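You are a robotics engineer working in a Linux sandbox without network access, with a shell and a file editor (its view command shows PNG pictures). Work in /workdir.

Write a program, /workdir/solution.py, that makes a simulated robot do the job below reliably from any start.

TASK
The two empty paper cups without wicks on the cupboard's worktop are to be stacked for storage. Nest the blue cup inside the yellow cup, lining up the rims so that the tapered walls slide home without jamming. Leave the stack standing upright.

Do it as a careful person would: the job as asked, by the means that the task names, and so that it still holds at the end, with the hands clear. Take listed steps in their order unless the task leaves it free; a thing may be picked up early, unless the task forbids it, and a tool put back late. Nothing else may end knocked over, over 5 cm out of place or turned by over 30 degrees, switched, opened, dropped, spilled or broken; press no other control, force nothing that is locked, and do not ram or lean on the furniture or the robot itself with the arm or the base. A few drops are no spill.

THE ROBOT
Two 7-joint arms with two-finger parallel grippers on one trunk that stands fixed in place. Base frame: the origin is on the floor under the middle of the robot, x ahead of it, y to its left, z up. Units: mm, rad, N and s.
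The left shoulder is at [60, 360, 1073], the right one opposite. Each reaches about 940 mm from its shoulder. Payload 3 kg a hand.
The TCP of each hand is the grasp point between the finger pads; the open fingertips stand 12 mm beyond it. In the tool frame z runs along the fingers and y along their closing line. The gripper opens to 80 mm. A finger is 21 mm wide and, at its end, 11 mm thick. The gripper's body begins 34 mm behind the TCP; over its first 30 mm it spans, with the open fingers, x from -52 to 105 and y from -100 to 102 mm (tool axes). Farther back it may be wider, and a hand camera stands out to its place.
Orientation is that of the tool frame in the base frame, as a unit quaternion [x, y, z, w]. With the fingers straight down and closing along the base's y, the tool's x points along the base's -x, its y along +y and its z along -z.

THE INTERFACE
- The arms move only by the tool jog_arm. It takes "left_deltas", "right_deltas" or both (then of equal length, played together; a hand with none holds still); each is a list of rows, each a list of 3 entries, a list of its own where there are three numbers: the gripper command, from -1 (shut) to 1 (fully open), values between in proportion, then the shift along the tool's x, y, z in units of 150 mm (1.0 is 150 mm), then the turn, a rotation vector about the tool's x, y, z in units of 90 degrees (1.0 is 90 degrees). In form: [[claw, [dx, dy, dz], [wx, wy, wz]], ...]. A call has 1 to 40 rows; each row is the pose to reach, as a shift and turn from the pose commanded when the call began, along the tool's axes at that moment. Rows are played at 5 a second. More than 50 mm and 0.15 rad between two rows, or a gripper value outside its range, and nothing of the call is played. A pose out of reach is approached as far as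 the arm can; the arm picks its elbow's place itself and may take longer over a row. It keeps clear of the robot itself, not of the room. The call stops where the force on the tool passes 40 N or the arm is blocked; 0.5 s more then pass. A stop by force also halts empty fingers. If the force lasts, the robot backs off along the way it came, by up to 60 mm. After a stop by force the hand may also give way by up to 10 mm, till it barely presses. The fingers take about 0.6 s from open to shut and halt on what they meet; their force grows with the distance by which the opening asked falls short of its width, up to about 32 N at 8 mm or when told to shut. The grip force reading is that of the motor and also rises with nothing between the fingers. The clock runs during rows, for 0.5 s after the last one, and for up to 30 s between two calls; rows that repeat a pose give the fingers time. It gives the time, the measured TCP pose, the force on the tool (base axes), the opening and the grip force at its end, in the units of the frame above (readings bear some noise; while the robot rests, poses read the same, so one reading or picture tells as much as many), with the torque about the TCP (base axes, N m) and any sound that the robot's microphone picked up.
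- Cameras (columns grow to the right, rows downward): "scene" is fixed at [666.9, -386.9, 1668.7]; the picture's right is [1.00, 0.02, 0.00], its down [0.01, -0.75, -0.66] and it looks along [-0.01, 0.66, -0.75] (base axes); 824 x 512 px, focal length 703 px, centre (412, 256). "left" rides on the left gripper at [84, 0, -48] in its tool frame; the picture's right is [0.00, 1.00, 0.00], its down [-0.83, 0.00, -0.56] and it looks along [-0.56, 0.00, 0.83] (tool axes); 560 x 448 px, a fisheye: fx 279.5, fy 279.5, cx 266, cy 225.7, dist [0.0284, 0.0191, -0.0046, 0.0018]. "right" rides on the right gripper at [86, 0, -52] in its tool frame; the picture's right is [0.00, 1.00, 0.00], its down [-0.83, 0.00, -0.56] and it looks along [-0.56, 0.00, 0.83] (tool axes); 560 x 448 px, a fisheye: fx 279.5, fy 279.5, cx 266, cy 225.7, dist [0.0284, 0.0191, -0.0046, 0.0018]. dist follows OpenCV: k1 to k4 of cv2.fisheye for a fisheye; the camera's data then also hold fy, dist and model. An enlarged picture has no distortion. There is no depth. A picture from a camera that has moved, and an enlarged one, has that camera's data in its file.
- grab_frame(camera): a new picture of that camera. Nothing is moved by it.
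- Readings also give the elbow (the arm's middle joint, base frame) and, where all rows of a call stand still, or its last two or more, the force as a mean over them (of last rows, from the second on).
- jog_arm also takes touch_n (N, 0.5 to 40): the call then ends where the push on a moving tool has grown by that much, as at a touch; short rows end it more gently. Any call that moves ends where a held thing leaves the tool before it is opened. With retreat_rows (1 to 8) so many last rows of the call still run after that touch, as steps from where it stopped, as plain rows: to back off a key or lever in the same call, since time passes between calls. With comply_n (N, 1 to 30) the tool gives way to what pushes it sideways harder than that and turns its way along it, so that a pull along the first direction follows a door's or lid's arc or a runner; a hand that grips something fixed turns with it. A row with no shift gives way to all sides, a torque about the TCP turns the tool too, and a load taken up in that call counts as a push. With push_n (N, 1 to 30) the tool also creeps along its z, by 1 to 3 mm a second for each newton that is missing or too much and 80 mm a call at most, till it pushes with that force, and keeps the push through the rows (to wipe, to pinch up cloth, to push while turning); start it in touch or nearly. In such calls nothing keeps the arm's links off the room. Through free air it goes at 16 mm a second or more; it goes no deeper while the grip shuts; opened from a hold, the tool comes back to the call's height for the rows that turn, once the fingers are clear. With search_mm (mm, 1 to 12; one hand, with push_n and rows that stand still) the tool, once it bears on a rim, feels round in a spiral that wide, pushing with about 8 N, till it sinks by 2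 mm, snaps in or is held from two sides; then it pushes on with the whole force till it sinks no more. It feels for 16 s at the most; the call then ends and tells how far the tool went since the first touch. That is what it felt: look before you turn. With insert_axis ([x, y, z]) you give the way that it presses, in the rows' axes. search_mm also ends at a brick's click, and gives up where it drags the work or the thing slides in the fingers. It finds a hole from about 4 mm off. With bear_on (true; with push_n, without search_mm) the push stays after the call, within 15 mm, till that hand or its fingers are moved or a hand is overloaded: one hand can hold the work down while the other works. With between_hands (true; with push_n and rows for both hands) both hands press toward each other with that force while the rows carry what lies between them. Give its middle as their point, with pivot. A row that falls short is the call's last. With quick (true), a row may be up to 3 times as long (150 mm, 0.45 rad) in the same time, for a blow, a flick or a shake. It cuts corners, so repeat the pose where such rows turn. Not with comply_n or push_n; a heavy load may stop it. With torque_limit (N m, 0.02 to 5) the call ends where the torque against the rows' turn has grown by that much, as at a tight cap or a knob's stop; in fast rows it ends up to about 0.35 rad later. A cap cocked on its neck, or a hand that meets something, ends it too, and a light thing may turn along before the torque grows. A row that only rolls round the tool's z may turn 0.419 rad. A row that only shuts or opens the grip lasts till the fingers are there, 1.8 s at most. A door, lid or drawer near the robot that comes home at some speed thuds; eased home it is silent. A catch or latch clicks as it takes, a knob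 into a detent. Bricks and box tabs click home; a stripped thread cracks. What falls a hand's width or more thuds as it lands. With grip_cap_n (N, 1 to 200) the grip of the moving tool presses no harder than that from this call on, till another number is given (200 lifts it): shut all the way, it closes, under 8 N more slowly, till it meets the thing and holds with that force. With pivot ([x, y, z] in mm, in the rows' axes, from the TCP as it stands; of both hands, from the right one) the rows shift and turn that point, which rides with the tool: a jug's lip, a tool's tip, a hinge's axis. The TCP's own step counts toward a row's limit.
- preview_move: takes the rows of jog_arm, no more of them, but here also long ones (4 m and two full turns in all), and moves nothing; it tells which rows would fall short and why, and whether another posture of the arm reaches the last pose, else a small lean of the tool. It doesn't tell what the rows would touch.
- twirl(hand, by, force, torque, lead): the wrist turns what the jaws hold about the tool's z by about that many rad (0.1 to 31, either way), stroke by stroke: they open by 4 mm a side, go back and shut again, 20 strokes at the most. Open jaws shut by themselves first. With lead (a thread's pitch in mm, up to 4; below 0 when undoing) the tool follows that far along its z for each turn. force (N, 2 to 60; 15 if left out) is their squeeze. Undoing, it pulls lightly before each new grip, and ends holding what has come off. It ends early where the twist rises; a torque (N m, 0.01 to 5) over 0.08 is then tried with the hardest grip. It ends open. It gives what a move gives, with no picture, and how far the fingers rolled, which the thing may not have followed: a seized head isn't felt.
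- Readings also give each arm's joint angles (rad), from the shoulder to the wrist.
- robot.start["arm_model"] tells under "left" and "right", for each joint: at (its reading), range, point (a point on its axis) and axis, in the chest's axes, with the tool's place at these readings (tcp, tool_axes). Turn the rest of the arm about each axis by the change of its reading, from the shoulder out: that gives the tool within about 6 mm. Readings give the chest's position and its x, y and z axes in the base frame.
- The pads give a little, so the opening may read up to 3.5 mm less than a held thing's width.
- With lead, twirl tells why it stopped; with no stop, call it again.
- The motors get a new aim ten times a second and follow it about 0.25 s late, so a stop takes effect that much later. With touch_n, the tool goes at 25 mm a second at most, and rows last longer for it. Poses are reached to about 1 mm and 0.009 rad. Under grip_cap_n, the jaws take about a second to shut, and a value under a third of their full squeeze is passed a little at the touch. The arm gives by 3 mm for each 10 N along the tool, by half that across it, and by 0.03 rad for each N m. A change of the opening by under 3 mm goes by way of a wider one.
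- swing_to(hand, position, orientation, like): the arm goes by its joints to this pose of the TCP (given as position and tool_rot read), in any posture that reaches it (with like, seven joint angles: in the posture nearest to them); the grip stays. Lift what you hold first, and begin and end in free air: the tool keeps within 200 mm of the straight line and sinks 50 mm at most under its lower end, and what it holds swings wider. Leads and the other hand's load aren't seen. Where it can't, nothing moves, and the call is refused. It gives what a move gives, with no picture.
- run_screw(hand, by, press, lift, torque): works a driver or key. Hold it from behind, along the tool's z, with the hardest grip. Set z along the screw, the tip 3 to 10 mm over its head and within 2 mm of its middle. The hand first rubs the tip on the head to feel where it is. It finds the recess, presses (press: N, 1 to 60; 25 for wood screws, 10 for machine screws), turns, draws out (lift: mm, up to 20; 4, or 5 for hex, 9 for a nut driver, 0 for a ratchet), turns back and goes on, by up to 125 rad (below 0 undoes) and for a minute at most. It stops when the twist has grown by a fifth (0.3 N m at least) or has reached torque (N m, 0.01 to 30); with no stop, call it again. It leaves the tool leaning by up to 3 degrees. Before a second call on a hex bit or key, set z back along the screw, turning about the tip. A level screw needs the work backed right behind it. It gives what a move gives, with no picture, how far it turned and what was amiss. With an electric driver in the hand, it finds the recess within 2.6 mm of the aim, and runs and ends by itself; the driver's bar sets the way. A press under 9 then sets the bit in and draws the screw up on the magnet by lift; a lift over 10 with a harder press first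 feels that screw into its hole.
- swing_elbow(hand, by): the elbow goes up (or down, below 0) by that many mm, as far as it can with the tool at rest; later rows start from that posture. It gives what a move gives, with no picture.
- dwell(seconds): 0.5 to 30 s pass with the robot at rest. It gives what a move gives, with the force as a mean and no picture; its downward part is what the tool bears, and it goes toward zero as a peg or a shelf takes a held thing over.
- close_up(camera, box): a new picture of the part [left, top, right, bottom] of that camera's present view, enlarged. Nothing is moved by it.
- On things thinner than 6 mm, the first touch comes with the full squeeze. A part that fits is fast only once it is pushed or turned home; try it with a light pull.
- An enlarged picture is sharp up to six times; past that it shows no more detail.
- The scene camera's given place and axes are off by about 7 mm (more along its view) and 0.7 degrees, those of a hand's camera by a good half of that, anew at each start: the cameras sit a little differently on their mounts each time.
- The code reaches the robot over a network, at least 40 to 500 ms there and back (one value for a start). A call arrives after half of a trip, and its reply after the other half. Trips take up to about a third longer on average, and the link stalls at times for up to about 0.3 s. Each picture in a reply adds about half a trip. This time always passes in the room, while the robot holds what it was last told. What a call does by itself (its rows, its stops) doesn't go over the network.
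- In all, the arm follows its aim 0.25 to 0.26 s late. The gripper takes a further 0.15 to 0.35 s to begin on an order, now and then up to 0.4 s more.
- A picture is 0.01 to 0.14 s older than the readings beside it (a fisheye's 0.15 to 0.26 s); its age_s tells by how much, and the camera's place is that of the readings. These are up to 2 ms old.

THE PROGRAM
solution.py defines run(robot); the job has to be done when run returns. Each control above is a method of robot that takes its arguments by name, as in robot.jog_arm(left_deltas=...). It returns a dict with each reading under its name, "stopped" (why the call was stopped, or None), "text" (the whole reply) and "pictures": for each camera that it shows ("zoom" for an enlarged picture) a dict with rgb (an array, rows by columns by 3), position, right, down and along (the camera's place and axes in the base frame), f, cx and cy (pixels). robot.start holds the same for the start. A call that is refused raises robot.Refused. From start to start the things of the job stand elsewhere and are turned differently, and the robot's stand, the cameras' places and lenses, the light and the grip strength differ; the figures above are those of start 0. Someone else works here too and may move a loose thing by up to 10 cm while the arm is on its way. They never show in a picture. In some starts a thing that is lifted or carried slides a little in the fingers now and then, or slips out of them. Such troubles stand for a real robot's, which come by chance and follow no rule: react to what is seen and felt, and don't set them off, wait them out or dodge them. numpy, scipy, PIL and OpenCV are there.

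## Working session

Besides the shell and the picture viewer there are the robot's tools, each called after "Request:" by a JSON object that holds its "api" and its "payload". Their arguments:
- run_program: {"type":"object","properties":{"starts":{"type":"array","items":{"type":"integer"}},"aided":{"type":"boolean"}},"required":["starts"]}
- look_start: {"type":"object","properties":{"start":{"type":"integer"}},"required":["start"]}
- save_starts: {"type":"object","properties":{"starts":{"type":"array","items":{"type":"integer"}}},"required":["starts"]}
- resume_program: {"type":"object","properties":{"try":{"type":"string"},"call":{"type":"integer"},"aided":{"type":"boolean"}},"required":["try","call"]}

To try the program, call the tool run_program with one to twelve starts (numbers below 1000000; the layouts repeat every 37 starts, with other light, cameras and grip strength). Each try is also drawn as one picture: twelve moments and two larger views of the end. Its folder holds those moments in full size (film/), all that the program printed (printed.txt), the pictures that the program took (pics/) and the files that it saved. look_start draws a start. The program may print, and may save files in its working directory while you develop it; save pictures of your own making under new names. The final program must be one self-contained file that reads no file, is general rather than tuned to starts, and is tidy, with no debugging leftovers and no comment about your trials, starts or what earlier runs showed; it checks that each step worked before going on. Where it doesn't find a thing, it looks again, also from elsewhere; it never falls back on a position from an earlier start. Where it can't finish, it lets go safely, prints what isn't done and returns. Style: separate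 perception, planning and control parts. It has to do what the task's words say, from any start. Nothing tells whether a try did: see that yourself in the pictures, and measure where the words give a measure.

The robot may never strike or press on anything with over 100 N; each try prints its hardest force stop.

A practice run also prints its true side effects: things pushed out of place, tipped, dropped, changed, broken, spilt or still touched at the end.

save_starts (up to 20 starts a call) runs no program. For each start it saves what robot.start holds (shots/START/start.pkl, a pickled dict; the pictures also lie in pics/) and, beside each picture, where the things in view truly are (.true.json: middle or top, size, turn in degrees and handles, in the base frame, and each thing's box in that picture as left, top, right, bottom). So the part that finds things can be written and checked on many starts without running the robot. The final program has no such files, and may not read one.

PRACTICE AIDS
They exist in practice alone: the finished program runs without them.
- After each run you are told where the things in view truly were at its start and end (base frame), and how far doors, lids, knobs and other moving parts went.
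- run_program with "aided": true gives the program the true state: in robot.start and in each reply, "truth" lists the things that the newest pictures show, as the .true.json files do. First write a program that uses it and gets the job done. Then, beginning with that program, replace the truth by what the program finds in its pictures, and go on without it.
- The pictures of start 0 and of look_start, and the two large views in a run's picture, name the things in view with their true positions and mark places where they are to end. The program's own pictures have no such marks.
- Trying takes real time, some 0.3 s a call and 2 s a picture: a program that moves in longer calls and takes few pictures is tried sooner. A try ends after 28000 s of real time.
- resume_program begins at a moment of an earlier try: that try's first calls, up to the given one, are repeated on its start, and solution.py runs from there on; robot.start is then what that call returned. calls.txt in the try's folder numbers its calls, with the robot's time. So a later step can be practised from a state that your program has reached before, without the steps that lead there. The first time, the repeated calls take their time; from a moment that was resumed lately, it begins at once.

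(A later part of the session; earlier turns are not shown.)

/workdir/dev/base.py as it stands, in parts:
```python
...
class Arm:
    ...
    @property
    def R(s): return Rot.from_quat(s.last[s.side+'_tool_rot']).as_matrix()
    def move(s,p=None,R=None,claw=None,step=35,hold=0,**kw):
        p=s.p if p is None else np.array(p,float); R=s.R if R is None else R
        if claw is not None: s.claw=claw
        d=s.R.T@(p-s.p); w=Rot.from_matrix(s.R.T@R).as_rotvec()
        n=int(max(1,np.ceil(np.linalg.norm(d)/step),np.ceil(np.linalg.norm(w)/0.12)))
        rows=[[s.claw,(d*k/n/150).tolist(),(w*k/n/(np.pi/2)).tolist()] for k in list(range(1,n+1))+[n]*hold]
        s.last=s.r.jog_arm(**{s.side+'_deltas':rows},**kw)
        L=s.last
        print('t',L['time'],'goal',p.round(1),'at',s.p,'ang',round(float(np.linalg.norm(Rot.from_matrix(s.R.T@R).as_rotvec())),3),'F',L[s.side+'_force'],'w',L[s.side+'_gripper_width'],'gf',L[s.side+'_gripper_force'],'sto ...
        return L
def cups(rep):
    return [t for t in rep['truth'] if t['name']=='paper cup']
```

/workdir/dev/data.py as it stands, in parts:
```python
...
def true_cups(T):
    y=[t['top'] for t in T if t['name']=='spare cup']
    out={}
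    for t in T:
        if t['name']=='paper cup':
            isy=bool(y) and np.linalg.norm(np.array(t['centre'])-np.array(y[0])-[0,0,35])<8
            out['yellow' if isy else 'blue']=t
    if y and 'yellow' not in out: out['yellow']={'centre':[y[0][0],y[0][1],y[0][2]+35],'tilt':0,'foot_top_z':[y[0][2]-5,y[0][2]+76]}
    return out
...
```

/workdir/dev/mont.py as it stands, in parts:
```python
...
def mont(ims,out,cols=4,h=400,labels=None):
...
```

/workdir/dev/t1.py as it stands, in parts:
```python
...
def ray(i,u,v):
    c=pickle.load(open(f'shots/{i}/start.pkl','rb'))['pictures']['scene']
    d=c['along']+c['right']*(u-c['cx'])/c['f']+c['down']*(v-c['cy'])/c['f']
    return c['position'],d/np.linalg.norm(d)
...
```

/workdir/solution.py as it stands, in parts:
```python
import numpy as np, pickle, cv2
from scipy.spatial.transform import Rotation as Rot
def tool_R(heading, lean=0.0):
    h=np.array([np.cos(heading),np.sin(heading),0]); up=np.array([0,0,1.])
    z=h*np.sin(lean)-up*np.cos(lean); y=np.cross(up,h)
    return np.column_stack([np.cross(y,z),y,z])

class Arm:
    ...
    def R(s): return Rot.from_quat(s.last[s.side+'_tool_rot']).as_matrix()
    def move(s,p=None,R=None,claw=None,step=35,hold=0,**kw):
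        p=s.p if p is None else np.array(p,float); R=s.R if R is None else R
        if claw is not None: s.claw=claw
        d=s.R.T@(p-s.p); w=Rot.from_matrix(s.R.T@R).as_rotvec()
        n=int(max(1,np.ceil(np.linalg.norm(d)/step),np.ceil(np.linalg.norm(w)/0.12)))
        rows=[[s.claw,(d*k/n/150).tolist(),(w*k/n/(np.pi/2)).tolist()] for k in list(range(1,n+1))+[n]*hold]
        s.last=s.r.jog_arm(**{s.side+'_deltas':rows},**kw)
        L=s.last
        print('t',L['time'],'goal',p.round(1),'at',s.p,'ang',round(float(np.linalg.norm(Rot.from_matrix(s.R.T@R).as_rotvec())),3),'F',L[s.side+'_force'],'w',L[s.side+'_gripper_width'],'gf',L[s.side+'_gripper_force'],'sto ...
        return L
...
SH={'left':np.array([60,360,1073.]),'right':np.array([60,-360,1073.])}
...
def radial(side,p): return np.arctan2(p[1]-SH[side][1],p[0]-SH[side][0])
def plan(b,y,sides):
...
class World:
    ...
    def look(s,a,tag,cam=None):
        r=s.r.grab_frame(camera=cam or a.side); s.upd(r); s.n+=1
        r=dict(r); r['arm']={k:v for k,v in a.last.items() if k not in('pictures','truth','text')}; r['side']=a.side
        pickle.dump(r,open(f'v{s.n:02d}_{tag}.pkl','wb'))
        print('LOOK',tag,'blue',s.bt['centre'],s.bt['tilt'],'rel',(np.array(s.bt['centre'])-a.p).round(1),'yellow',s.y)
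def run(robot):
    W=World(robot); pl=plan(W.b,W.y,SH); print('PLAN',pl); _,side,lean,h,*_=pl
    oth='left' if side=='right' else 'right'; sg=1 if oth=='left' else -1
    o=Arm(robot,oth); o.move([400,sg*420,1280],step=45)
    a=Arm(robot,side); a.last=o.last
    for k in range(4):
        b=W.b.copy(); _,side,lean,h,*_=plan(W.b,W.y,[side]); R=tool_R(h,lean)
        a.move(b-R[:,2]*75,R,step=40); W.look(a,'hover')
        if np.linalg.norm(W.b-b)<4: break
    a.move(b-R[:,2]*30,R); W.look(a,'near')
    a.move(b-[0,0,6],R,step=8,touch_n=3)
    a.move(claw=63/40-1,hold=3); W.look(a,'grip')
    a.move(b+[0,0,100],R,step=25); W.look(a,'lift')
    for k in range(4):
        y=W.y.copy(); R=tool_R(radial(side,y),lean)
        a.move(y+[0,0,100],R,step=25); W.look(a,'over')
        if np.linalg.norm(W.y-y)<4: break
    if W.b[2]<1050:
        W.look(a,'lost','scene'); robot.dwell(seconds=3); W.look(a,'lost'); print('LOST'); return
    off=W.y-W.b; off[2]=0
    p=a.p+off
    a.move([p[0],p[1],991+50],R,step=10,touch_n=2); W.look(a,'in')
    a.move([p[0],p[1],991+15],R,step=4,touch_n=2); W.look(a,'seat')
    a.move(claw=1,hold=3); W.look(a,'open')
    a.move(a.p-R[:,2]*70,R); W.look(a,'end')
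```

View /workdir/pics/m.png

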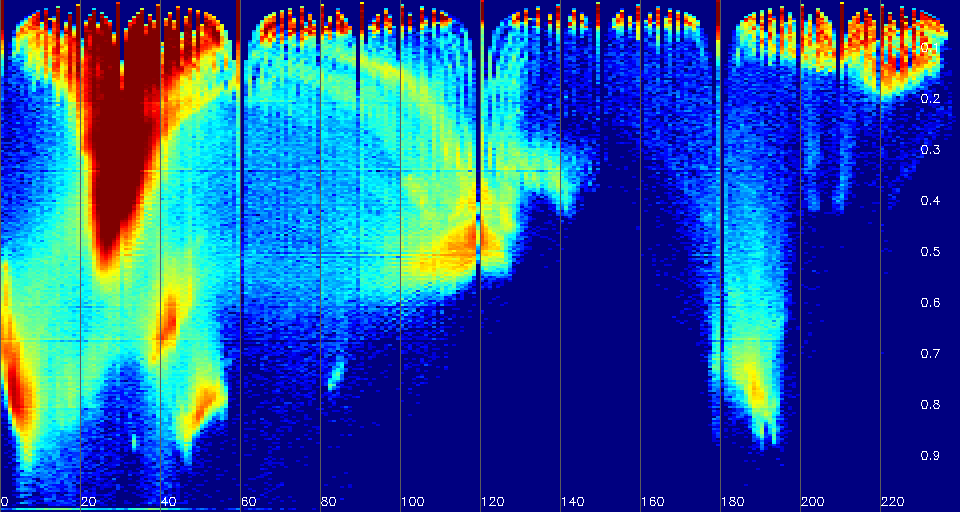

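```bash
cd /workdir; cat > dev/perc0.py <<'EOF'
import numpy as np, cv2
from scipy.optimize import least_squares
from scipy.ndimage import map_coordinates
from scipy.spatial.transform import Rotation as Rot
UP=np.array([0,0,1.])
def unit(v): return v/np.linalg.norm(v,axis=-1,keepdims=True)
class View:
    def __init__(s,p):
        s.rgb=p['rgb']; s.origin=np.array(p['position'],float); s.axes=np.array([p['right'],p['down'],p['along']],float)
        s.f=np.array([p['f'],p.get('fy',p['f'])]); s.c=np.array([p['cx'],p['cy']]); s.dist=p.get('dist')
    def project(s,P,origin=None,axes=None):
        v=(P-(s.origin if origin is None else origin))@(s.axes if axes is None else axes).T
        if s.dist is None: return v[:,:2]/v[:,2:]*s.f+s.c
        r=np.hypot(v[:,0],v[:,1]); t=np.arctan2(r,v[:,2]); k=s.dist
        return v[:,:2]*(t*(1+t**2*(k[0]+t**2*(k[1]+t**2*(k[2]+t**2*k[3]))))/r)[:,None]*s.f+s.c
def outline(origin,foot,axis,D,squeeze=0,jaw=None,n=24):
    r0,r1,Hb,Rb,a,kx,pw,z0=D
    ey=unit(np.cross(axis,[1,0.1,0])) if jaw is None else unit(jaw-axis*(jaw@axis)); ex=np.cross(ey,axis); B=np.array([ex,ey,axis])
    C=B@(origin-foot); m=(r1-r0)/80
    mid=np.arctan2(C[1],C[0]); half=np.arccos(np.clip((r0+m*C[2])/np.hypot(C[0],C[1]),-1,0.99))
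    def surf(phi,r,z):
        q=squeeze*(np.maximum(z,0)/80)**pw
        return np.column_stack(np.broadcast_arrays((r+kx*q)*np.cos(phi),(r-q)*np.sin(phi),z+0*phi))
    arc=mid+half*np.linspace(-0.85,0.85,n); zs=np.linspace(6,66,n)
    bottom=surf(arc,r0+m*z0,np.full(n,z0))
    s1=surf(np.full(n,mid+half),r0+m*zs,zs); s2=surf(np.full(n,mid-half),r0+m*zs,zs)[::-1]
    arc=arc[::-1]; ring=surf(arc,Rb,np.full(n,Hb)); tan=np.column_stack([-np.sin(arc),np.cos(arc),0*arc])
    ring=ring+a*unit(np.cross(tan,C-ring))
    return [foot+p@B for p in (bottom,s1,ring,s2)]
def feature(rgb,colour):
    r,g,b=np.moveaxis(rgb.astype(np.float32),2,0)
    return (g+b)/2-r if colour=='blue' else 1.5*g-0.5*r-b
def mask(rgb,colour):
    h,s,v=np.moveaxis(cv2.cvtColor(rgb.astype(np.float32)/255,cv2.COLOR_RGB2HSV),2,0)
    if colour=='blue': return (h>165)&(h<205)&(s>0.42)&(v>0.12)
    return (h>37)&(h<68)&(s+0.012*(h-45)>0.62)&(v>0.2)
def normals(parts):
    N=[]
    for p in parts:
        t=unit(np.gradient(p,axis=0)); N.append(np.column_stack([t[:,1],-t[:,0]]))
    P=np.vstack(parts); N=np.vstack(N)
    return P,N*np.sign(((P-P.mean(0))*N).sum())
def edges(F,M,P,N,reach):
    t=np.arange(-reach-3,reach+3.01,0.5); Q=P[:,None]+N[:,None]*t[None,:,None]
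    f=map_coordinates(F,[Q[...,1],Q[...,0]],order=1,cval=np.nan); m=map_coordinates(M.astype(np.float32),[Q[...,1],Q[...,0]],order=1)
    g=np.nan_to_num(f[:,4:-8]-f[:,8:-4]); ok=(m[:,:-12]>0.5)&(m[:,12:]<0.5); tt=t[6:-6]
    k=np.clip(np.argmax(g*ok,1),1,len(tt)-2); i=np.arange(len(P)); a,b,c=g[i,k-1],g[i,k],g[i,k+1]
    good=ok[i,k]&(b>=a)&(b>=c)&(b>10)
    return P+N*(tt[k]+0.25*(a-c)/np.minimum(a-2*b+c,-1e-6))[:,None],good
EOF
cat > dev/calib.py <<'EOF'
import sys; sys.path.insert(0,'dev')
from perc0 import *; from data import *; from mont import mont
D=np.array([25.,35,80,35,1.2,0.3,1.0,0.0])
obs=[]; runs=sorted(glob.glob('runs/005_start*'))
for ri,run in enumerate(runs):
    for f in sorted(glob.glob(run+'/v*.pkl')):
        r=pickle.load(open(f,'rb')); tag=f.split('_')[-1][:-4]
        if r['side'] not in r['pictures']: continue
        v=View(r['pictures'][r['side']]); T=true_cups(r['truth']); w=r['arm'][r['side']+'_gripper_width']; R=Rot.from_quat(r['arm'][r['side']+'_tool_rot']).as_matrix()
        for col,t in T.items():
            if t['tilt']>0 or tag in('seat','open','in'): continue
            held=col=='blue' and w<70 and r['arm'][r['side']+'_gripper_force']>1
            if tag=='end' and col=='blue': continue
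            if col=='blue' and not held and (('start2' in run and tag=='hover') or (tag=='near' and('start3' in run or 'start10' in run))): continue
            foot=np.array(t['centre'][:2]+[910. if t['foot_top_z'][0]<912 else t['centre'][2]-40.3])
            obs.append(dict(v=v,ri=ri,foot=foot,sq=(72-w)/2 if held else 0,jaw=R[:,1],F=cv2.GaussianBlur(feature(v.rgb,col),(0,0),0.7),M=mask(v.rgb,col),tag=tag,col=col))
def parts(o,x):
    D=x[:8]; m=x[11+6*o['ri']:17+6*o['ri']]; v=o['v']
    org=v.origin+m[:3]@v.axes; ax=Rot.from_rotvec(np.radians(m[3:])).as_matrix()@v.axes
    return [v.project(p,org,ax) for p in outline(org,o['foot'],UP,D,o['sq']*x[8],o['jaw'])]
x=np.r_[D,1,0,0,np.zeros(6*len(runs))]
for reach in (14,8,4,3):
    for o in obs:
        P,N=normals(parts(o,x)); E,g=edges(o['F'],o['M'],P,N,reach); o['E'],o['g'],o['N']=E,g,N
    def res(x):
        return np.concatenate([(((np.vstack(parts(o,x))-o['E'])*o['N']).sum(1)+x[9])[o['g']] for o in obs]+[(x[11:].reshape(-1,6)/[2,2,3,.3,.3,.3]).ravel(),[(x[4]-1.2)*10,x[10]]])
    s=least_squares(res,x,loss='soft_l1',f_scale=0.5,max_nfev=12); x=s.x
    print(reach,len(s.fun),np.median(abs(s.fun)).round(3),x[:11].round(2))
print(x[11:].reshape(-1,6).round(2))
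pickle.dump((runs,x),open('dev/cal.pkl','wb'))
ims=[]
for o in obs:
    if o['tag'] in('grip','over','near') and o['ri'] in (2,5) and o['g'].sum()>40:
        im=cv2.resize(o['v'].rgb[...,::-1],None,fx=2,fy=2,interpolation=cv2.INTER_CUBIC); P=np.vstack(parts(o,x))
        for p,e,g in zip(P,o['E'],o['g']):
            cv2.circle(im,tuple(((p*2+.5)*16).astype(int)),20,(0,0,255) if g else (255,0,255),-1,cv2.LINE_AA,4)
        ims.append(im[:800,280:800])
mont(ims[:8],'pics/m.png',4,560)
EOF
time python3 dev/calib.py
```

```text
14 2830 0.534 [ 2.733e+01  3.513e+01  8.010e+01  3.512e+01  2.540e+00  4.300e-01
  2.000e-02  1.870e+00  7.900e-01 -2.200e-01  0.000e+00]
8 2902 0.408 [ 2.746e+01  3.514e+01  8.042e+01  3.621e+01  1.230e+00  4.600e-01
  1.000e-02  2.370e+00  7.400e-01 -4.600e-01 -0.000e+00]
4 2791 0.377 [ 2.735e+01  3.503e+01  8.088e+01  3.623e+01  1.190e+00  3.500e-01
  2.000e-02  2.920e+00  7.600e-01 -3.700e-01  0.000e+00]
3 2706 0.338 [ 2.747e+01  3.508e+01  8.078e+01  3.620e+01  1.190e+00  9.000e-02
  1.000e-02  2.270e+00  7.700e-01 -5.100e-01  0.000e+00]
[[ 0.99 -0.35 -1.17  0.51 -1.12  0.01]
 [ 2.64  5.72  3.02 -0.3   0.42  0.73]
 [ 5.31 -1.39 -4.07  1.15  1.63 -0.49]
 [-2.77 -0.43  2.18  0.08 -0.25 -0.21]
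 [-6.83  1.55 -5.38 -0.19 -0.77  0.48]
 [-3.44  2.06 -1.8   0.17 -0.34 -0.65]]
real	1m6.638s
user	1m9.433s
sys	0m0.616s
```

View /workdir/pics/m.png

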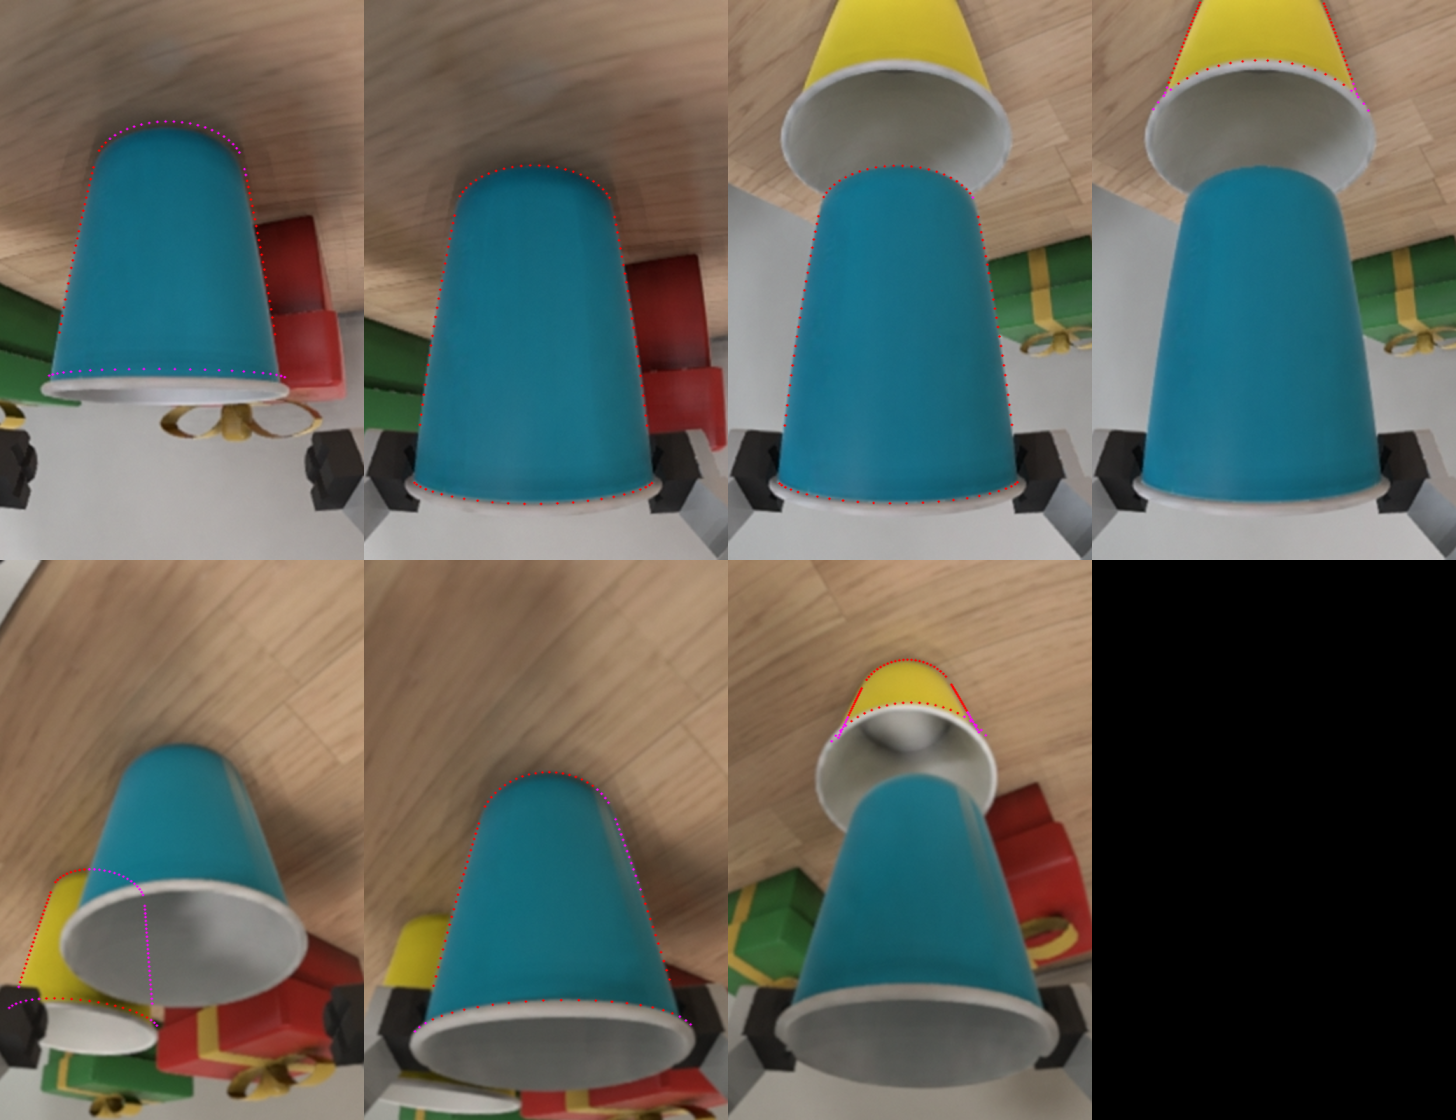

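```bash
cd /workdir; python3 - <<'EOF'
s=open('solution.py').read()
s=s.replace("import numpy as np, pickle, cv2","import numpy as np, pickle, cv2, builtins\ndef print(*a): builtins.print(*a,file=open('log.txt','a'))")
s=s.replace("step=35,hold=0","step=35,hold=3")
i=s.index('def run(robot)')
s=s[:i]+'''def run(robot):
    say=builtins.print
    W=World(robot); pl=plan(W.b,W.y,SH); print('PLAN',pl); _,side,lean,h,*_=pl
    oth='left' if side=='right' else 'right'; sg=1 if oth=='left' else -1
    o=Arm(robot,oth); o.move([400,sg*420,1280],step=45,hold=0)
    a=Arm(robot,side); a.last=o.last
    for k in range(6):
        b=W.b.copy(); _,side,lean,h,*_=plan(W.b,W.y,[side]); R=tool_R(h,lean)
        a.move(b-R[:,2]*75,R,step=40); W.look(a,'hover')
        if np.linalg.norm(W.b-b)>4: say('moved at hover',a.last['time'],W.b-b); continue
        a.move(b-R[:,2]*30,R); W.look(a,'near')
        if np.linalg.norm(W.b-b)>4: say('moved at near',a.last['time'],W.b-b); continue
        a.move(b-[0,0,6],R,step=8,touch_n=4); W.look(a,'around')
        if np.linalg.norm(W.b-b)>4: say('moved at around',a.last['time'],W.b-b); a.move(b-R[:,2]*40,R); continue
        break
    a.move(claw=63/40-1,hold=3); W.look(a,'grip')
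    r=a.move(b+[0,0,100],R,step=25); W.look(a,'lift'); say('lift',r['stopped'],r[side+'_gripper_force'],W.bt['tilt'],W.b-a.p)
    for k in range(4):
        y=W.y.copy(); R=tool_R(radial(side,y),lean)
        r=a.move(y+[0,0,100],R,step=25); W.look(a,'over'); say('over',r['stopped'],r[side+'_gripper_force'],W.bt['tilt'],W.b-a.p)
        if np.linalg.norm(W.y-y)<4: break
        say('yellow moved',W.y-y)
    if W.b[2]<1050:
        W.look(a,'lost','scene'); robot.dwell(seconds=3); W.look(a,'lost'); W.look(a,'lost','scene'); say('LOST',W.bt); return
    off=W.y-W.b; off[2]=0
    p=a.p+off
    a.move([p[0],p[1],991+50],R,step=10,touch_n=3); W.look(a,'in')
    a.move([p[0],p[1],991+15],R,step=4,touch_n=2,hold=0)
    a.move(claw=1,hold=3); W.look(a,'open')
    a.move(a.p-R[:,2]*70,R); W.look(a,'end'); say('end',W.b-W.y)
'''
open('solution.py','w').write(s)
EOF
```

```text
(no output)
```

Request:
{"api": "run_program", "payload": {"starts": [5,7,8,9,11,12,13,14,15,16], "aided": true}}

```text
start 5: the program ran to its end; ended at 27 s after 21 calls; force stops 0; side effects: none; picture: runs/006_start5/film.png
truly, at the start (base frame, mm): paper cup middle [738.0, 124.0, 950.0], turned -36.0 degrees; spare cup top [629.0, -74.0, 915.0], turned 23.0 degrees; paper cup middle [629.0, -74.0, 950.0], turned 23.0 degrees; index card middle [710.0, 339.0, 911.0], turned -91.0 degrees
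truly, at the end (base frame, mm): paper cup middle [785.0, 123.0, 950.0], turned -28.0 degrees; spare cup top [629.0, -74.0, 915.0], turned 23.0 degrees; paper cup middle [629.0, -74.0, 950.0], turned 23.0 degrees; box lid middle [1000.0, -1.0, 982.0], turned -89.0 degrees; gift box middle [1000.0, -1.0, 946.0], turned -89.0 degrees
truly, parts that move: dial turns from 0 (shut) to 355 (open) degrees: 0 at the start, 0 to 0 on the way, 0 at the end
moved at near 7.9 [65. 12.  0.]
lift stopped in row 8 (left hand): the held thing left the tool; the commanded pose is now the measured one 0.1 0 [ -18.2  -13.2 -100.5]
over None 0.1 0 [156.9 199.1 -98.9]
LOST {'name': 'paper cup', 'centre': [785.0, 123.0, 950.0], 'size': [72.0, 72.0, 81.0], 'yaw': -28.0, 'tilt': 0, 'foot_top_z': [910.0, 991.0]}

start 7: the program ran to its end; ended at 23 s after 17 calls; force stops 0; side effects: none; picture: runs/006_start7/film.png
truly, at the start (base frame, mm): paper cup middle [801.0, 216.0, 950.0], turned -134.0 degrees; spare cup top [777.0, 34.0, 915.0], turned 56.0 degrees; index card middle [660.0, 312.0, 911.0], turned -91.0 degrees; index card middle [660.0, 482.0, 911.0], turned -93.0 degrees; paper cup middle [777.0, 34.0, 950.0], turned 56.0 degrees; ink pad middle [850.0, 330.0, 917.0], turned -90.0 degrees; rubber stamp middle [850.0, 450.0, 942.0], turned -90.0 degrees; seedless watermelon candle middle [690.0, 630.0, 947.0], turned 180.0 degrees
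truly, at the end (base frame, mm): paper cup middle [795.0, 152.0, 950.0], turned -140.0 degrees; spare cup top [777.0, 34.0, 915.0], turned 56.0 degrees; paper cup middle [777.0, 34.0, 950.0], turned 56.0 degrees; box lid middle [950.0, 172.0, 982.0], turned -86.0 degrees; box lid middle [950.0, -28.0, 982.0], turned -89.0 degrees; gift box middle [950.0, 172.0, 946.0], turned -86.0 degrees; gift box middle [950.0, -28.0, 946.0], turned -89.0 degrees; ink pad middle [850.0, 330.0, 917.0], turned -90.0 degrees; index card middle [660.0, 312.0, 911.0], turned -91.0 degrees; dial middle [1030.0, 350.0, 958.0], turned to 0.0 degrees (shut 0.0, open 355.0); kitchen timer middle [1030.0, 350.0, 927.0], turned -90.0 degrees; rubber stamp middle [850.0, 450.0, 942.0], turned -90.0 degrees
truly, parts that move: dial turns from 0 (shut) to 355 (open) degrees: 0 at the start, 0 to 0 on the way, 0 at the end
lift None 2.0 0 [-0.6  0.   4.5]
over stopped in row 8 (left hand): the held thing left the tool; the commanded pose is now the measured one 0.0 0 [ 10.9  71.4 -99.8]
LOST {'name': 'paper cup', 'centre': [795.0, 152.0, 950.0], 'size': [72.0, 72.0, 81.0], 'yaw': -140.0, 'tilt': 0, 'foot_top_z': [910.0, 991.0]}

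start 8: the program ran to its end; ended at 37 s after 24 calls; force stops 0; side effects: none; picture: runs/006_start8/film.png
truly, at the start (base frame, mm): paper cup middle [789.0, 60.0, 950.0], turned -16.0 degrees; spare cup top [725.0, -158.0, 915.0], turned -83.0 degrees; paper cup middle [725.0, -158.0, 950.0], turned -83.0 degrees
truly, at the end (base frame, mm): paper cup middle [724.0, -158.0, 978.0], turned -36.0 degrees; spare cup top [724.0, -158.0, 915.0], turned -81.0 degrees; paper cup middle [724.0, -158.0, 950.0], turned -81.0 degrees; box lid middle [1042.0, -110.0, 982.0], turned -89.0 degrees; gift box middle [1042.0, -110.0, 946.0], turned -89.0 degrees; index card middle [752.0, 230.0, 911.0], turned -91.0 degrees; box lid middle [1042.0, 90.0, 982.0], turned -86.0 degrees; gift box middle [1042.0, 90.0, 946.0], turned -86.0 degrees
truly, parts that move: dial turns from 0 (shut) to 355 (open) degrees: 0 at the start, 0 to 0 on the way, 0 at the end
moved at near 7.3 [-43.  28.   0.]
lift None 2.6 1 [ 2.6 -0.4  6.7]
over None 2.0 1 [ 1.9 -0.9  7.2]
end [ 0.  0. 28.]

start 9: the program ran to its end; ended at 36 s after 20 calls; force stops 0; side effects: none; picture: runs/006_start9/film.png
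truly, at the start (base frame, mm): paper cup middle [756.0, 298.0, 950.0], turned 52.0 degrees; spare cup top [652.0, -12.0, 915.0], turned -3.0 degrees; index card middle [660.0, 449.0, 911.0], turned -92.0 degrees; index card middle [660.0, 279.0, 911.0], turned -91.0 degrees; paper cup middle [652.0, -12.0, 950.0], turned -3.0 degrees; seedless watermelon candle middle [690.0, 580.0, 947.0], turned -180.0 degrees; rubber stamp middle [850.0, 400.0, 942.0], turned -90.0 degrees; ink pad middle [850.0, 280.0, 917.0], turned -90.0 degrees
truly, at the end (base frame, mm): paper cup middle [652.0, -13.0, 980.0], turned 24.0 degrees; spare cup top [652.0, -13.0, 915.0], turned -1.0 degrees; paper cup middle [652.0, -13.0, 950.0], turned -1.0 degrees; box lid middle [950.0, -61.0, 982.0], turned -89.0 degrees; gift box middle [950.0, -61.0, 946.0], turned -89.0 degrees; index card middle [660.0, 279.0, 911.0], turned -91.0 degrees; box lid middle [950.0, 139.0, 982.0], turned -86.0 degrees; gift box middle [950.0, 139.0, 946.0], turned -86.0 degrees; ink pad middle [850.0, 280.0, 917.0], turned -90.0 degrees
truly, parts that move: dial turns from 0 (shut) to 355 (open) degrees: 0 at the start, 0 to 0 on the way, 0 at the end
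lift None 1.8 1 [-1.1  0.4  4.9]
over None 2.0 0 [-1.2  0.8  4.5]
end [ 0.  0. 30.]

start 11: the program ran to its end; ended at 25 s after 20 calls; force stops 0; side effects: none; picture: runs/006_start11/film.png
truly, at the start (base frame, mm): paper cup middle [813.0, -153.0, 950.0], turned 124.0 degrees; spare cup top [805.0, -38.0, 915.0], turned -17.0 degrees; index card middle [660.0, 122.0, 911.0], turned -91.0 degrees
truly, at the end (base frame, mm): paper cup middle [805.0, -38.0, 978.0], turned 120.0 degrees; spare cup top [805.0, -38.0, 915.0], turned -15.0 degrees; paper cup middle [805.0, -38.0, 950.0], turned -15.0 degrees; box lid middle [950.0, -18.0, 982.0], turned -86.0 degrees; gift box middle [950.0, -18.0, 946.0], turned -86.0 degrees; box lid middle [950.0, -218.0, 982.0], turned -89.0 degrees; index card middle [660.0, 122.0, 911.0], turned -91.0 degrees; gift box middle [950.0, -218.0, 946.0], turned -89.0 degrees; ink pad middle [850.0, 280.0, 917.0], turned -90.0 degrees; index card middle [660.0, 292.0, 911.0], turned -92.0 degrees; dial middle [1030.0, 300.0, 958.0], turned to 0.0 degrees (shut 0.0, open 355.0)
truly, parts that move: dial turns from 0 (shut) to 355 (open) degrees: 0 at the start, 0 to 0 on the way, 0 at the end
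lift None 1.9 1 [-1.6  0.3  5.7]
over None 1.9 1 [-1.2  0.4  5.4]
end [ 0.  0. 27.]

start 12: the program ran to its end; ended at 31 s after 20 calls; force stops 0; side effects: none; picture: runs/006_start12/film.png
truly, at the start (base frame, mm): paper cup middle [439.0, -346.0, 950.0], turned -170.0 degrees; spare cup top [514.0, -542.0, 915.0], turned -34.0 degrees; paper cup middle [514.0, -542.0, 950.0], turned -34.0 degrees
truly, at the end (base frame, mm): paper cup middle [516.0, -542.0, 978.0], turned 167.0 degrees; spare cup top [516.0, -542.0, 915.0], turned -36.0 degrees; paper cup middle [516.0, -542.0, 950.0], turned -36.0 degrees; box lid middle [659.0, -744.0, 982.0], turned -134.0 degrees; gift box middle [659.0, -744.0, 946.0], turned -134.0 degrees; box lid middle [800.0, -602.0, 982.0], turned -131.0 degrees; gift box middle [800.0, -602.0, 946.0], turned -131.0 degrees; index card middle [694.0, -298.0, 911.0], turned -136.0 degrees; ink pad middle [834.0, -297.0, 917.0], turned -135.0 degrees
lift None 1.6 0 [-1.  -0.2  4.5]
over None 2.0 0 [-1.3  1.2  4.3]
end [ 0.  0. 28.]

start 13: the program ran to its end; ended at 28 s after 20 calls; force stops 0; side effects: none; picture: runs/006_start13/film.png
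truly, at the start (base frame, mm): paper cup middle [571.0, 113.0, 950.0], turned 103.0 degrees; spare cup top [665.0, -81.0, 915.0], turned -110.0 degrees; paper cup middle [665.0, -81.0, 950.0], turned -110.0 degrees; index card middle [660.0, 314.0, 911.0], turned -93.0 degrees; index card middle [660.0, 144.0, 911.0], turned -91.0 degrees; box lid middle [950.0, -196.0, 982.0], turned -89.0 degrees; gift box middle [950.0, -196.0, 946.0], turned -89.0 degrees; box lid middle [950.0, 4.0, 982.0], turned -86.0 degrees
truly, at the end (base frame, mm): paper cup middle [664.0, -81.0, 981.0], turned 85.0 degrees; spare cup top [664.0, -81.0, 915.0], turned -113.0 degrees; paper cup middle [664.0, -81.0, 950.0], turned -113.0 degrees; index card middle [660.0, 144.0, 911.0], turned -91.0 degrees; box lid middle [950.0, 4.0, 982.0], turned -86.0 degrees; box lid middle [950.0, -196.0, 982.0], turned -89.0 degrees; gift box middle [950.0, 4.0, 946.0], turned -86.0 degrees; gift box middle [950.0, -196.0, 946.0], turned -89.0 degrees; index card middle [660.0, 314.0, 911.0], turned -93.0 degrees
lift None 2.4 1 [-0.9  0.   7. ]
over None 2.0 0 [0.2 0.3 6.3]
end [ 0.  0. 31.]

start 14: the program ran to its end; ended at 28 s after 20 calls; force stops 0; side effects: none; picture: runs/006_start14/film.png
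truly, at the start (base frame, mm): paper cup middle [813.0, 53.0, 950.0], turned 13.0 degrees; spare cup top [745.0, -200.0, 915.0], turned 58.0 degrees; index card middle [660.0, 137.0, 911.0], turned -91.0 degrees; paper cup middle [745.0, -200.0, 950.0], turned 58.0 degrees; index card middle [660.0, 307.0, 911.0], turned -93.0 degrees
truly, at the end (base frame, mm): paper cup middle [744.0, -199.0, 978.0], turned -6.0 degrees; spare cup top [744.0, -199.0, 915.0], turned 61.0 degrees; paper cup middle [744.0, -199.0, 950.0], turned 61.0 degrees; box lid middle [950.0, -203.0, 982.0], turned -89.0 degrees; gift box middle [950.0, -203.0, 946.0], turned -89.0 degrees; box lid middle [950.0, -3.0, 982.0], turned -86.0 degrees; gift box middle [950.0, -3.0, 946.0], turned -86.0 degrees; index card middle [660.0, 137.0, 911.0], turned -91.0 degrees
truly, parts that move: dial turns from 0 (shut) to 355 (open) degrees: 0 at the start, 0 to 0 on the way, 0 at the end
lift None 2.2 0 [-1.1 -0.8  5.5]
over None 1.9 0 [-2.  -0.7  5.6]
end [ 0.  0. 28.]

start 15: the program ran to its end; ended at 29 s after 20 calls; force stops 0; side effects: none; picture: runs/006_start15/film.png
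truly, at the start (base frame, mm): paper cup middle [614.0, -96.0, 950.0], turned -61.0 degrees; spare cup top [725.0, -156.0, 915.0], turned -20.0 degrees; paper cup middle [725.0, -156.0, 950.0], turned -20.0 degrees; index card middle [613.0, 230.0, 911.0], turned -91.0 degrees; box lid middle [903.0, 90.0, 982.0], turned -86.0 degrees
truly, at the end (base frame, mm): paper cup middle [725.0, -156.0, 978.0], turned -66.0 degrees; spare cup top [725.0, -156.0, 915.0], turned -21.0 degrees; paper cup middle [725.0, -156.0, 950.0], turned -21.0 degrees; box lid middle [903.0, -110.0, 982.0], turned -89.0 degrees; gift box middle [903.0, -110.0, 946.0], turned -89.0 degrees; box lid middle [903.0, 90.0, 982.0], turned -86.0 degrees; gift box middle [903.0, 90.0, 946.0], turned -86.0 degrees; index card middle [613.0, 400.0, 911.0], turned -92.0 degrees; index card middle [613.0, 230.0, 911.0], turned -91.0 degrees
lift None 1.9 1 [-0.3  0.7  5.8]
over None 2.6 1 [0.2 0.3 6. ]
end [ 0.  0. 28.]

start 16: the program ran to its end; ended at 32 s after 24 calls; force stops 0; side effects: none; picture: runs/006_start16/film.png
truly, at the start (base frame, mm): paper cup middle [589.0, -373.0, 950.0], turned 123.0 degrees; spare cup top [410.0, -571.0, 915.0], turned 126.0 degrees; paper cup middle [410.0, -571.0, 950.0], turned 126.0 degrees; index card middle [715.0, -219.0, 911.0], turned -136.0 degrees; box lid middle [680.0, -664.0, 982.0], turned -134.0 degrees
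truly, at the end (base frame, mm): paper cup middle [411.0, -570.0, 983.0], turned 88.0 degrees; spare cup top [411.0, -570.0, 915.0], turned 126.0 degrees; paper cup middle [411.0, -570.0, 950.0], turned 126.0 degrees; box lid middle [680.0, -664.0, 982.0], turned -134.0 degrees; gift box middle [680.0, -664.0, 946.0], turned -134.0 degrees; box lid middle [821.0, -523.0, 982.0], turned -131.0 degrees; gift box middle [821.0, -523.0, 946.0], turned -131.0 degrees
truly, parts that move: dial turns from 0 (shut) to 355 (open) degrees: 0 at the start, 0 to 0 on the way, 0 at the end
moved at near 8.4 [28. 63.  0.]
lift None 1.6 1 [-0.3 -0.3  7. ]
over None 1.8 0 [0.  0.1 6.9]
end [ 0.  0. 32.]
```

```bash
cd /workdir; grep -v PLAN runs/006_start7/log.txt | cut -c1-170 | sed -n 8,14p; grep -v PLAN runs/006_start5/log.txt | cut -c1-170 | sed -n 10,15p; grep -h 'changed by' runs/006_*/log.txt | cut -c1-110
sed -i "s#runs/005_start\*#runs/006_start*#; s#if col=='blue' and not held and ((.*#if col=='blue' and not held and tag=='near' and f!=sorted(glob.glob(run+'/v*near.pkl'))[-1]: continue#; s/for reach in (14,8,4,3)/for reach in (20,12,6,3)/; s/D=np.array(\[25.,35,80,35,1.2,0.3,1.0,0.0\])/D=np.array([27.,35,80,35,1.2,0.3,0.3,1.0])/; s/in (2,5)/in (1,8)/" dev/calib.py
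python3 - <<'EOF'
s=open('/workdir/dev/calib.py').read()
s=s.replace("    s=least_squares(res,x,loss='soft_l1',f_scale=0.5,max_nfev=12)","""    rows=np.concatenate([np.full(o['g'].sum(),o['ri']) for o in obs]+[np.repeat(np.arange(len(runs)),6),[-1,-1]])
    S=np.zeros((len(rows),len(x)),bool); S[:,:11]=True
    for k in range(len(runs)): S[rows==k,11+6*k:17+6*k]=True
    from scipy.optimize._numdiff import approx_derivative
    s=least_squares(res,x,jac=lambda x:approx_derivative(res,x,method='2-point',sparsity=S).toarray(),loss='soft_l1',f_scale=0.5,max_nfev=15)""")
s=s.replace("import sys;","import sys,numpy; numpy.set_printoptions(suppress=True,linewidth=160);")
open('/workdir/dev/calib.py','w').write(s)
EOF
time python3 dev/calib.py
```

```text
t 12.8 goal [801.3 214.  986.2] at [801.  214.1 986.8] ang 0.0 F [0.4, -0.3, -0.2] w 62.4 gf 0.0 stop stopped in row 3 (left hand): the held thing left the tool; the comm
LOOK grip blue [801.0, 214.0, 950.0] 0 rel [  0.   -0.1 -36.8] yellow [777.  34. 991.]
t 15.4 goal [ 801.  216. 1091.] at [ 801.6  217.  1090.5] ang 0.004 F [0.5, 0.2, 0.3] w 63.3 gf 2.0 stop None []
LOOK lift blue [801.0, 217.0, 1054.0] 0 rel [ -0.6   0.  -36.5] yellow [777.  34. 991.]
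t 17.9 goal [ 777.   34. 1091.] at [ 784.1   80.6 1090.8] ang 0.058 F [-0.2, -2.2, -0.7] w 61.0 gf 0.0 stop stopped in row 8 (left hand): the held thing left the tool; th
LOOK over blue [795.0, 152.0, 950.0] 0 rel [  10.9   71.4 -140.8] yellow [777.  34. 991.]
LOOK lost blue [795.0, 152.0, 950.0] 0 rel [  10.9   71.4 -140.8] yellow [777.  34. 991.]
t 14.6 goal [803. 136. 985.] at [804.1 135.9 985.6] ang 0.008 F [-0.2, 0.6, -0.9] w 79.8 gf 0.1 stop None []
LOOK around blue [803.0, 136.0, 950.0] 0 rel [ -1.1   0.1 -35.6] yellow [629. -74. 991.]
t 16.6 goal [804.1 135.9 985.6] at [804.1 135.8 985.9] ang 0.0 F [-0.2, -0.4, 1.0] w 63.7 gf 2.4 stop None []
LOOK grip blue [803.0, 136.0, 951.0] 0 rel [ -1.1   0.2 -34.9] yellow [629. -74. 991.]
t 19.5 goal [ 803.  136. 1091.] at [ 803.2  136.2 1091.5] ang 0.004 F [-0.7, -0.3, 0.0] w 62.9 gf 0.1 stop stopped in row 8 (left hand): the held thing left the tool; the
LOOK lift blue [785.0, 123.0, 950.0] 0 rel [ -18.2  -13.2 -141.5] yellow [629. -74. 991.]
t 20.9 goal [ 806.2  -38.4 1006. ] at [ 805.8  -38.2 1015.5] ang 0.004 F [-0.2, 0.8, 0.0] w 63.9 gf 3.2 stop s
t 26.3 goal [ 515.3 -543.2 1006. ] at [ 517.3 -542.7 1013.6] ang 0.009 F [0.4, -0.5, -0.8] w 63.5 gf 2.0 stop 
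t 23.5 goal [ 664.8  -81.3 1006. ] at [ 664.4  -80.7 1015.3] ang 0.005 F [-0.2, -0.3, -0.2] w 64.2 gf 3.4 stop
t 24.2 goal [ 747.  -199.3 1006. ] at [ 746.  -199.8 1017.5] ang 0.006 F [0.8, -0.9, -0.5] w 64.1 gf 2.9 stop 
t 25.0 goal [ 724.8 -156.3 1006. ] at [ 724.8 -155.9 1016.1] ang 0.002 F [0.4, 0.2, -0.4] w 63.7 gf 2.2 stop s
t 28.5 goal [ 410.  -571.1 1006. ] at [ 410.9 -570.1 1017.7] ang 0.004 F [1.2, -0.4, -0.4] w 63.8 gf 1.7 stop 
t 32.1 goal [ 723.1 -157.1 1006. ] at [ 721.6 -156.9 1014.5] ang 0.003 F [-0.5, -0.4, 0.8] w 63.4 gf 2.5 stop 
t 30.3 goal [ 653.2  -12.8 1006. ] at [ 652.7  -13.3 1015.2] ang 0.008 F [-0.1, -0.6, -0.1] w 63.4 gf 1.5 stop
20 6479 0.355 [27.81 35.61 80.75 37.02  0.72  0.04  0.05  2.36  0.79 -0.88  0.  ]
12 6612 0.257 [27.16 35.1  80.34 36.17  1.28  0.02  0.05  1.91  0.79 -0.25 -0.  ]
6 6585 0.242 [27.17 35.12 80.3  36.23  1.2   0.02  0.06  1.95  0.8  -0.24 -0.  ]
3 6532 0.237 [27.22 35.14 80.26 36.24  1.2   0.02  0.06  1.9   0.8  -0.27  0.  ]
[[ 0.74 -1.49  6.89 -0.02  0.15  0.1 ]
 [ 2.32  0.75  0.34  0.35 -0.29  0.08]
 [-1.68  2.14  2.51  0.43 -0.16 -0.1 ]
 [-2.9  -0.17  1.26  0.41  0.29 -0.2 ]
 [-2.76  2.38  5.78 -0.02  0.25  0.58]
 [ 1.02  0.49  1.69 -0.17  0.01 -0.39]
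 [ 1.11 -1.63  2.29 -0.09 -0.23  0.07]
 [-2.34  5.98 -0.04  0.4  -0.23  0.14]
 [-2.17  1.62  8.18  0.19  0.27  0.32]
 [-1.44  1.7  -1.4   0.16 -0.14 -0.06]]
real	1m2.977s
user	1m8.201s
sys	0m0.628s
```

View /workdir/pics/m.png

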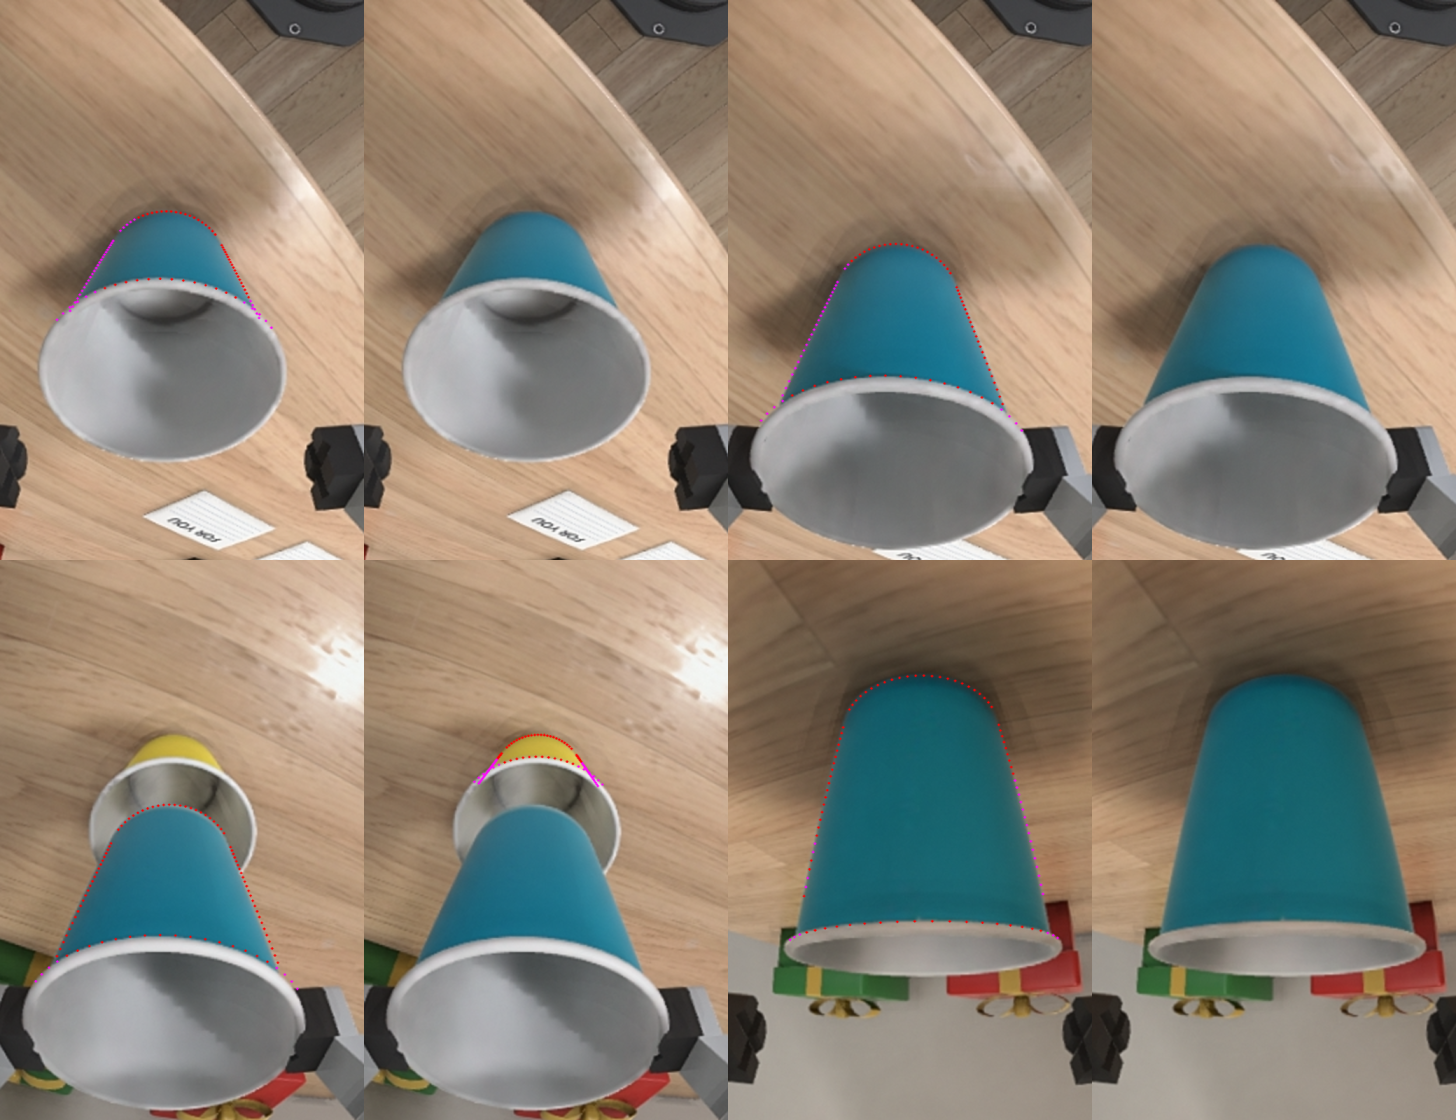

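```bash
cd /workdir; cp solution.py dev/aided.py; cat dev/base.py > solution.py; cat >> solution.py <<'EOF'
def run(robot):
    a=Arm(robot,'left')
    r=robot.preview_move(left_deltas=[[1,[0,0,-0.5],[0,0,0]],[1,[-3,0,-0.5],[0,0,0]],[1,[0,0,-0.5],[0,-1,0]],[1,[0,0,-0.5],[0,0,0]]]); print({k:v for k,v in r.items() if k!='truth'})
    r=robot.preview_move(left_deltas=[[1,[0,0,-0.5],[0,0,0]]]); print({k:v for k,v in r.items() if k!='truth'})
    for w in (62,58,50,40,25):
        a.move(claw=w/40-1,hold=4)
        print([robot.dwell(seconds=0.5)['left_gripper_force'] for k in range(4)])
        a.move(claw=1,hold=4); robot.grab_frame(camera='left')
        print([(c['centre'],c['size'],list(c)[6:]) for c in cups(a.last)][0], a.last['text'].split('\n')[-1])
EOF
```

```text
(no output)
```

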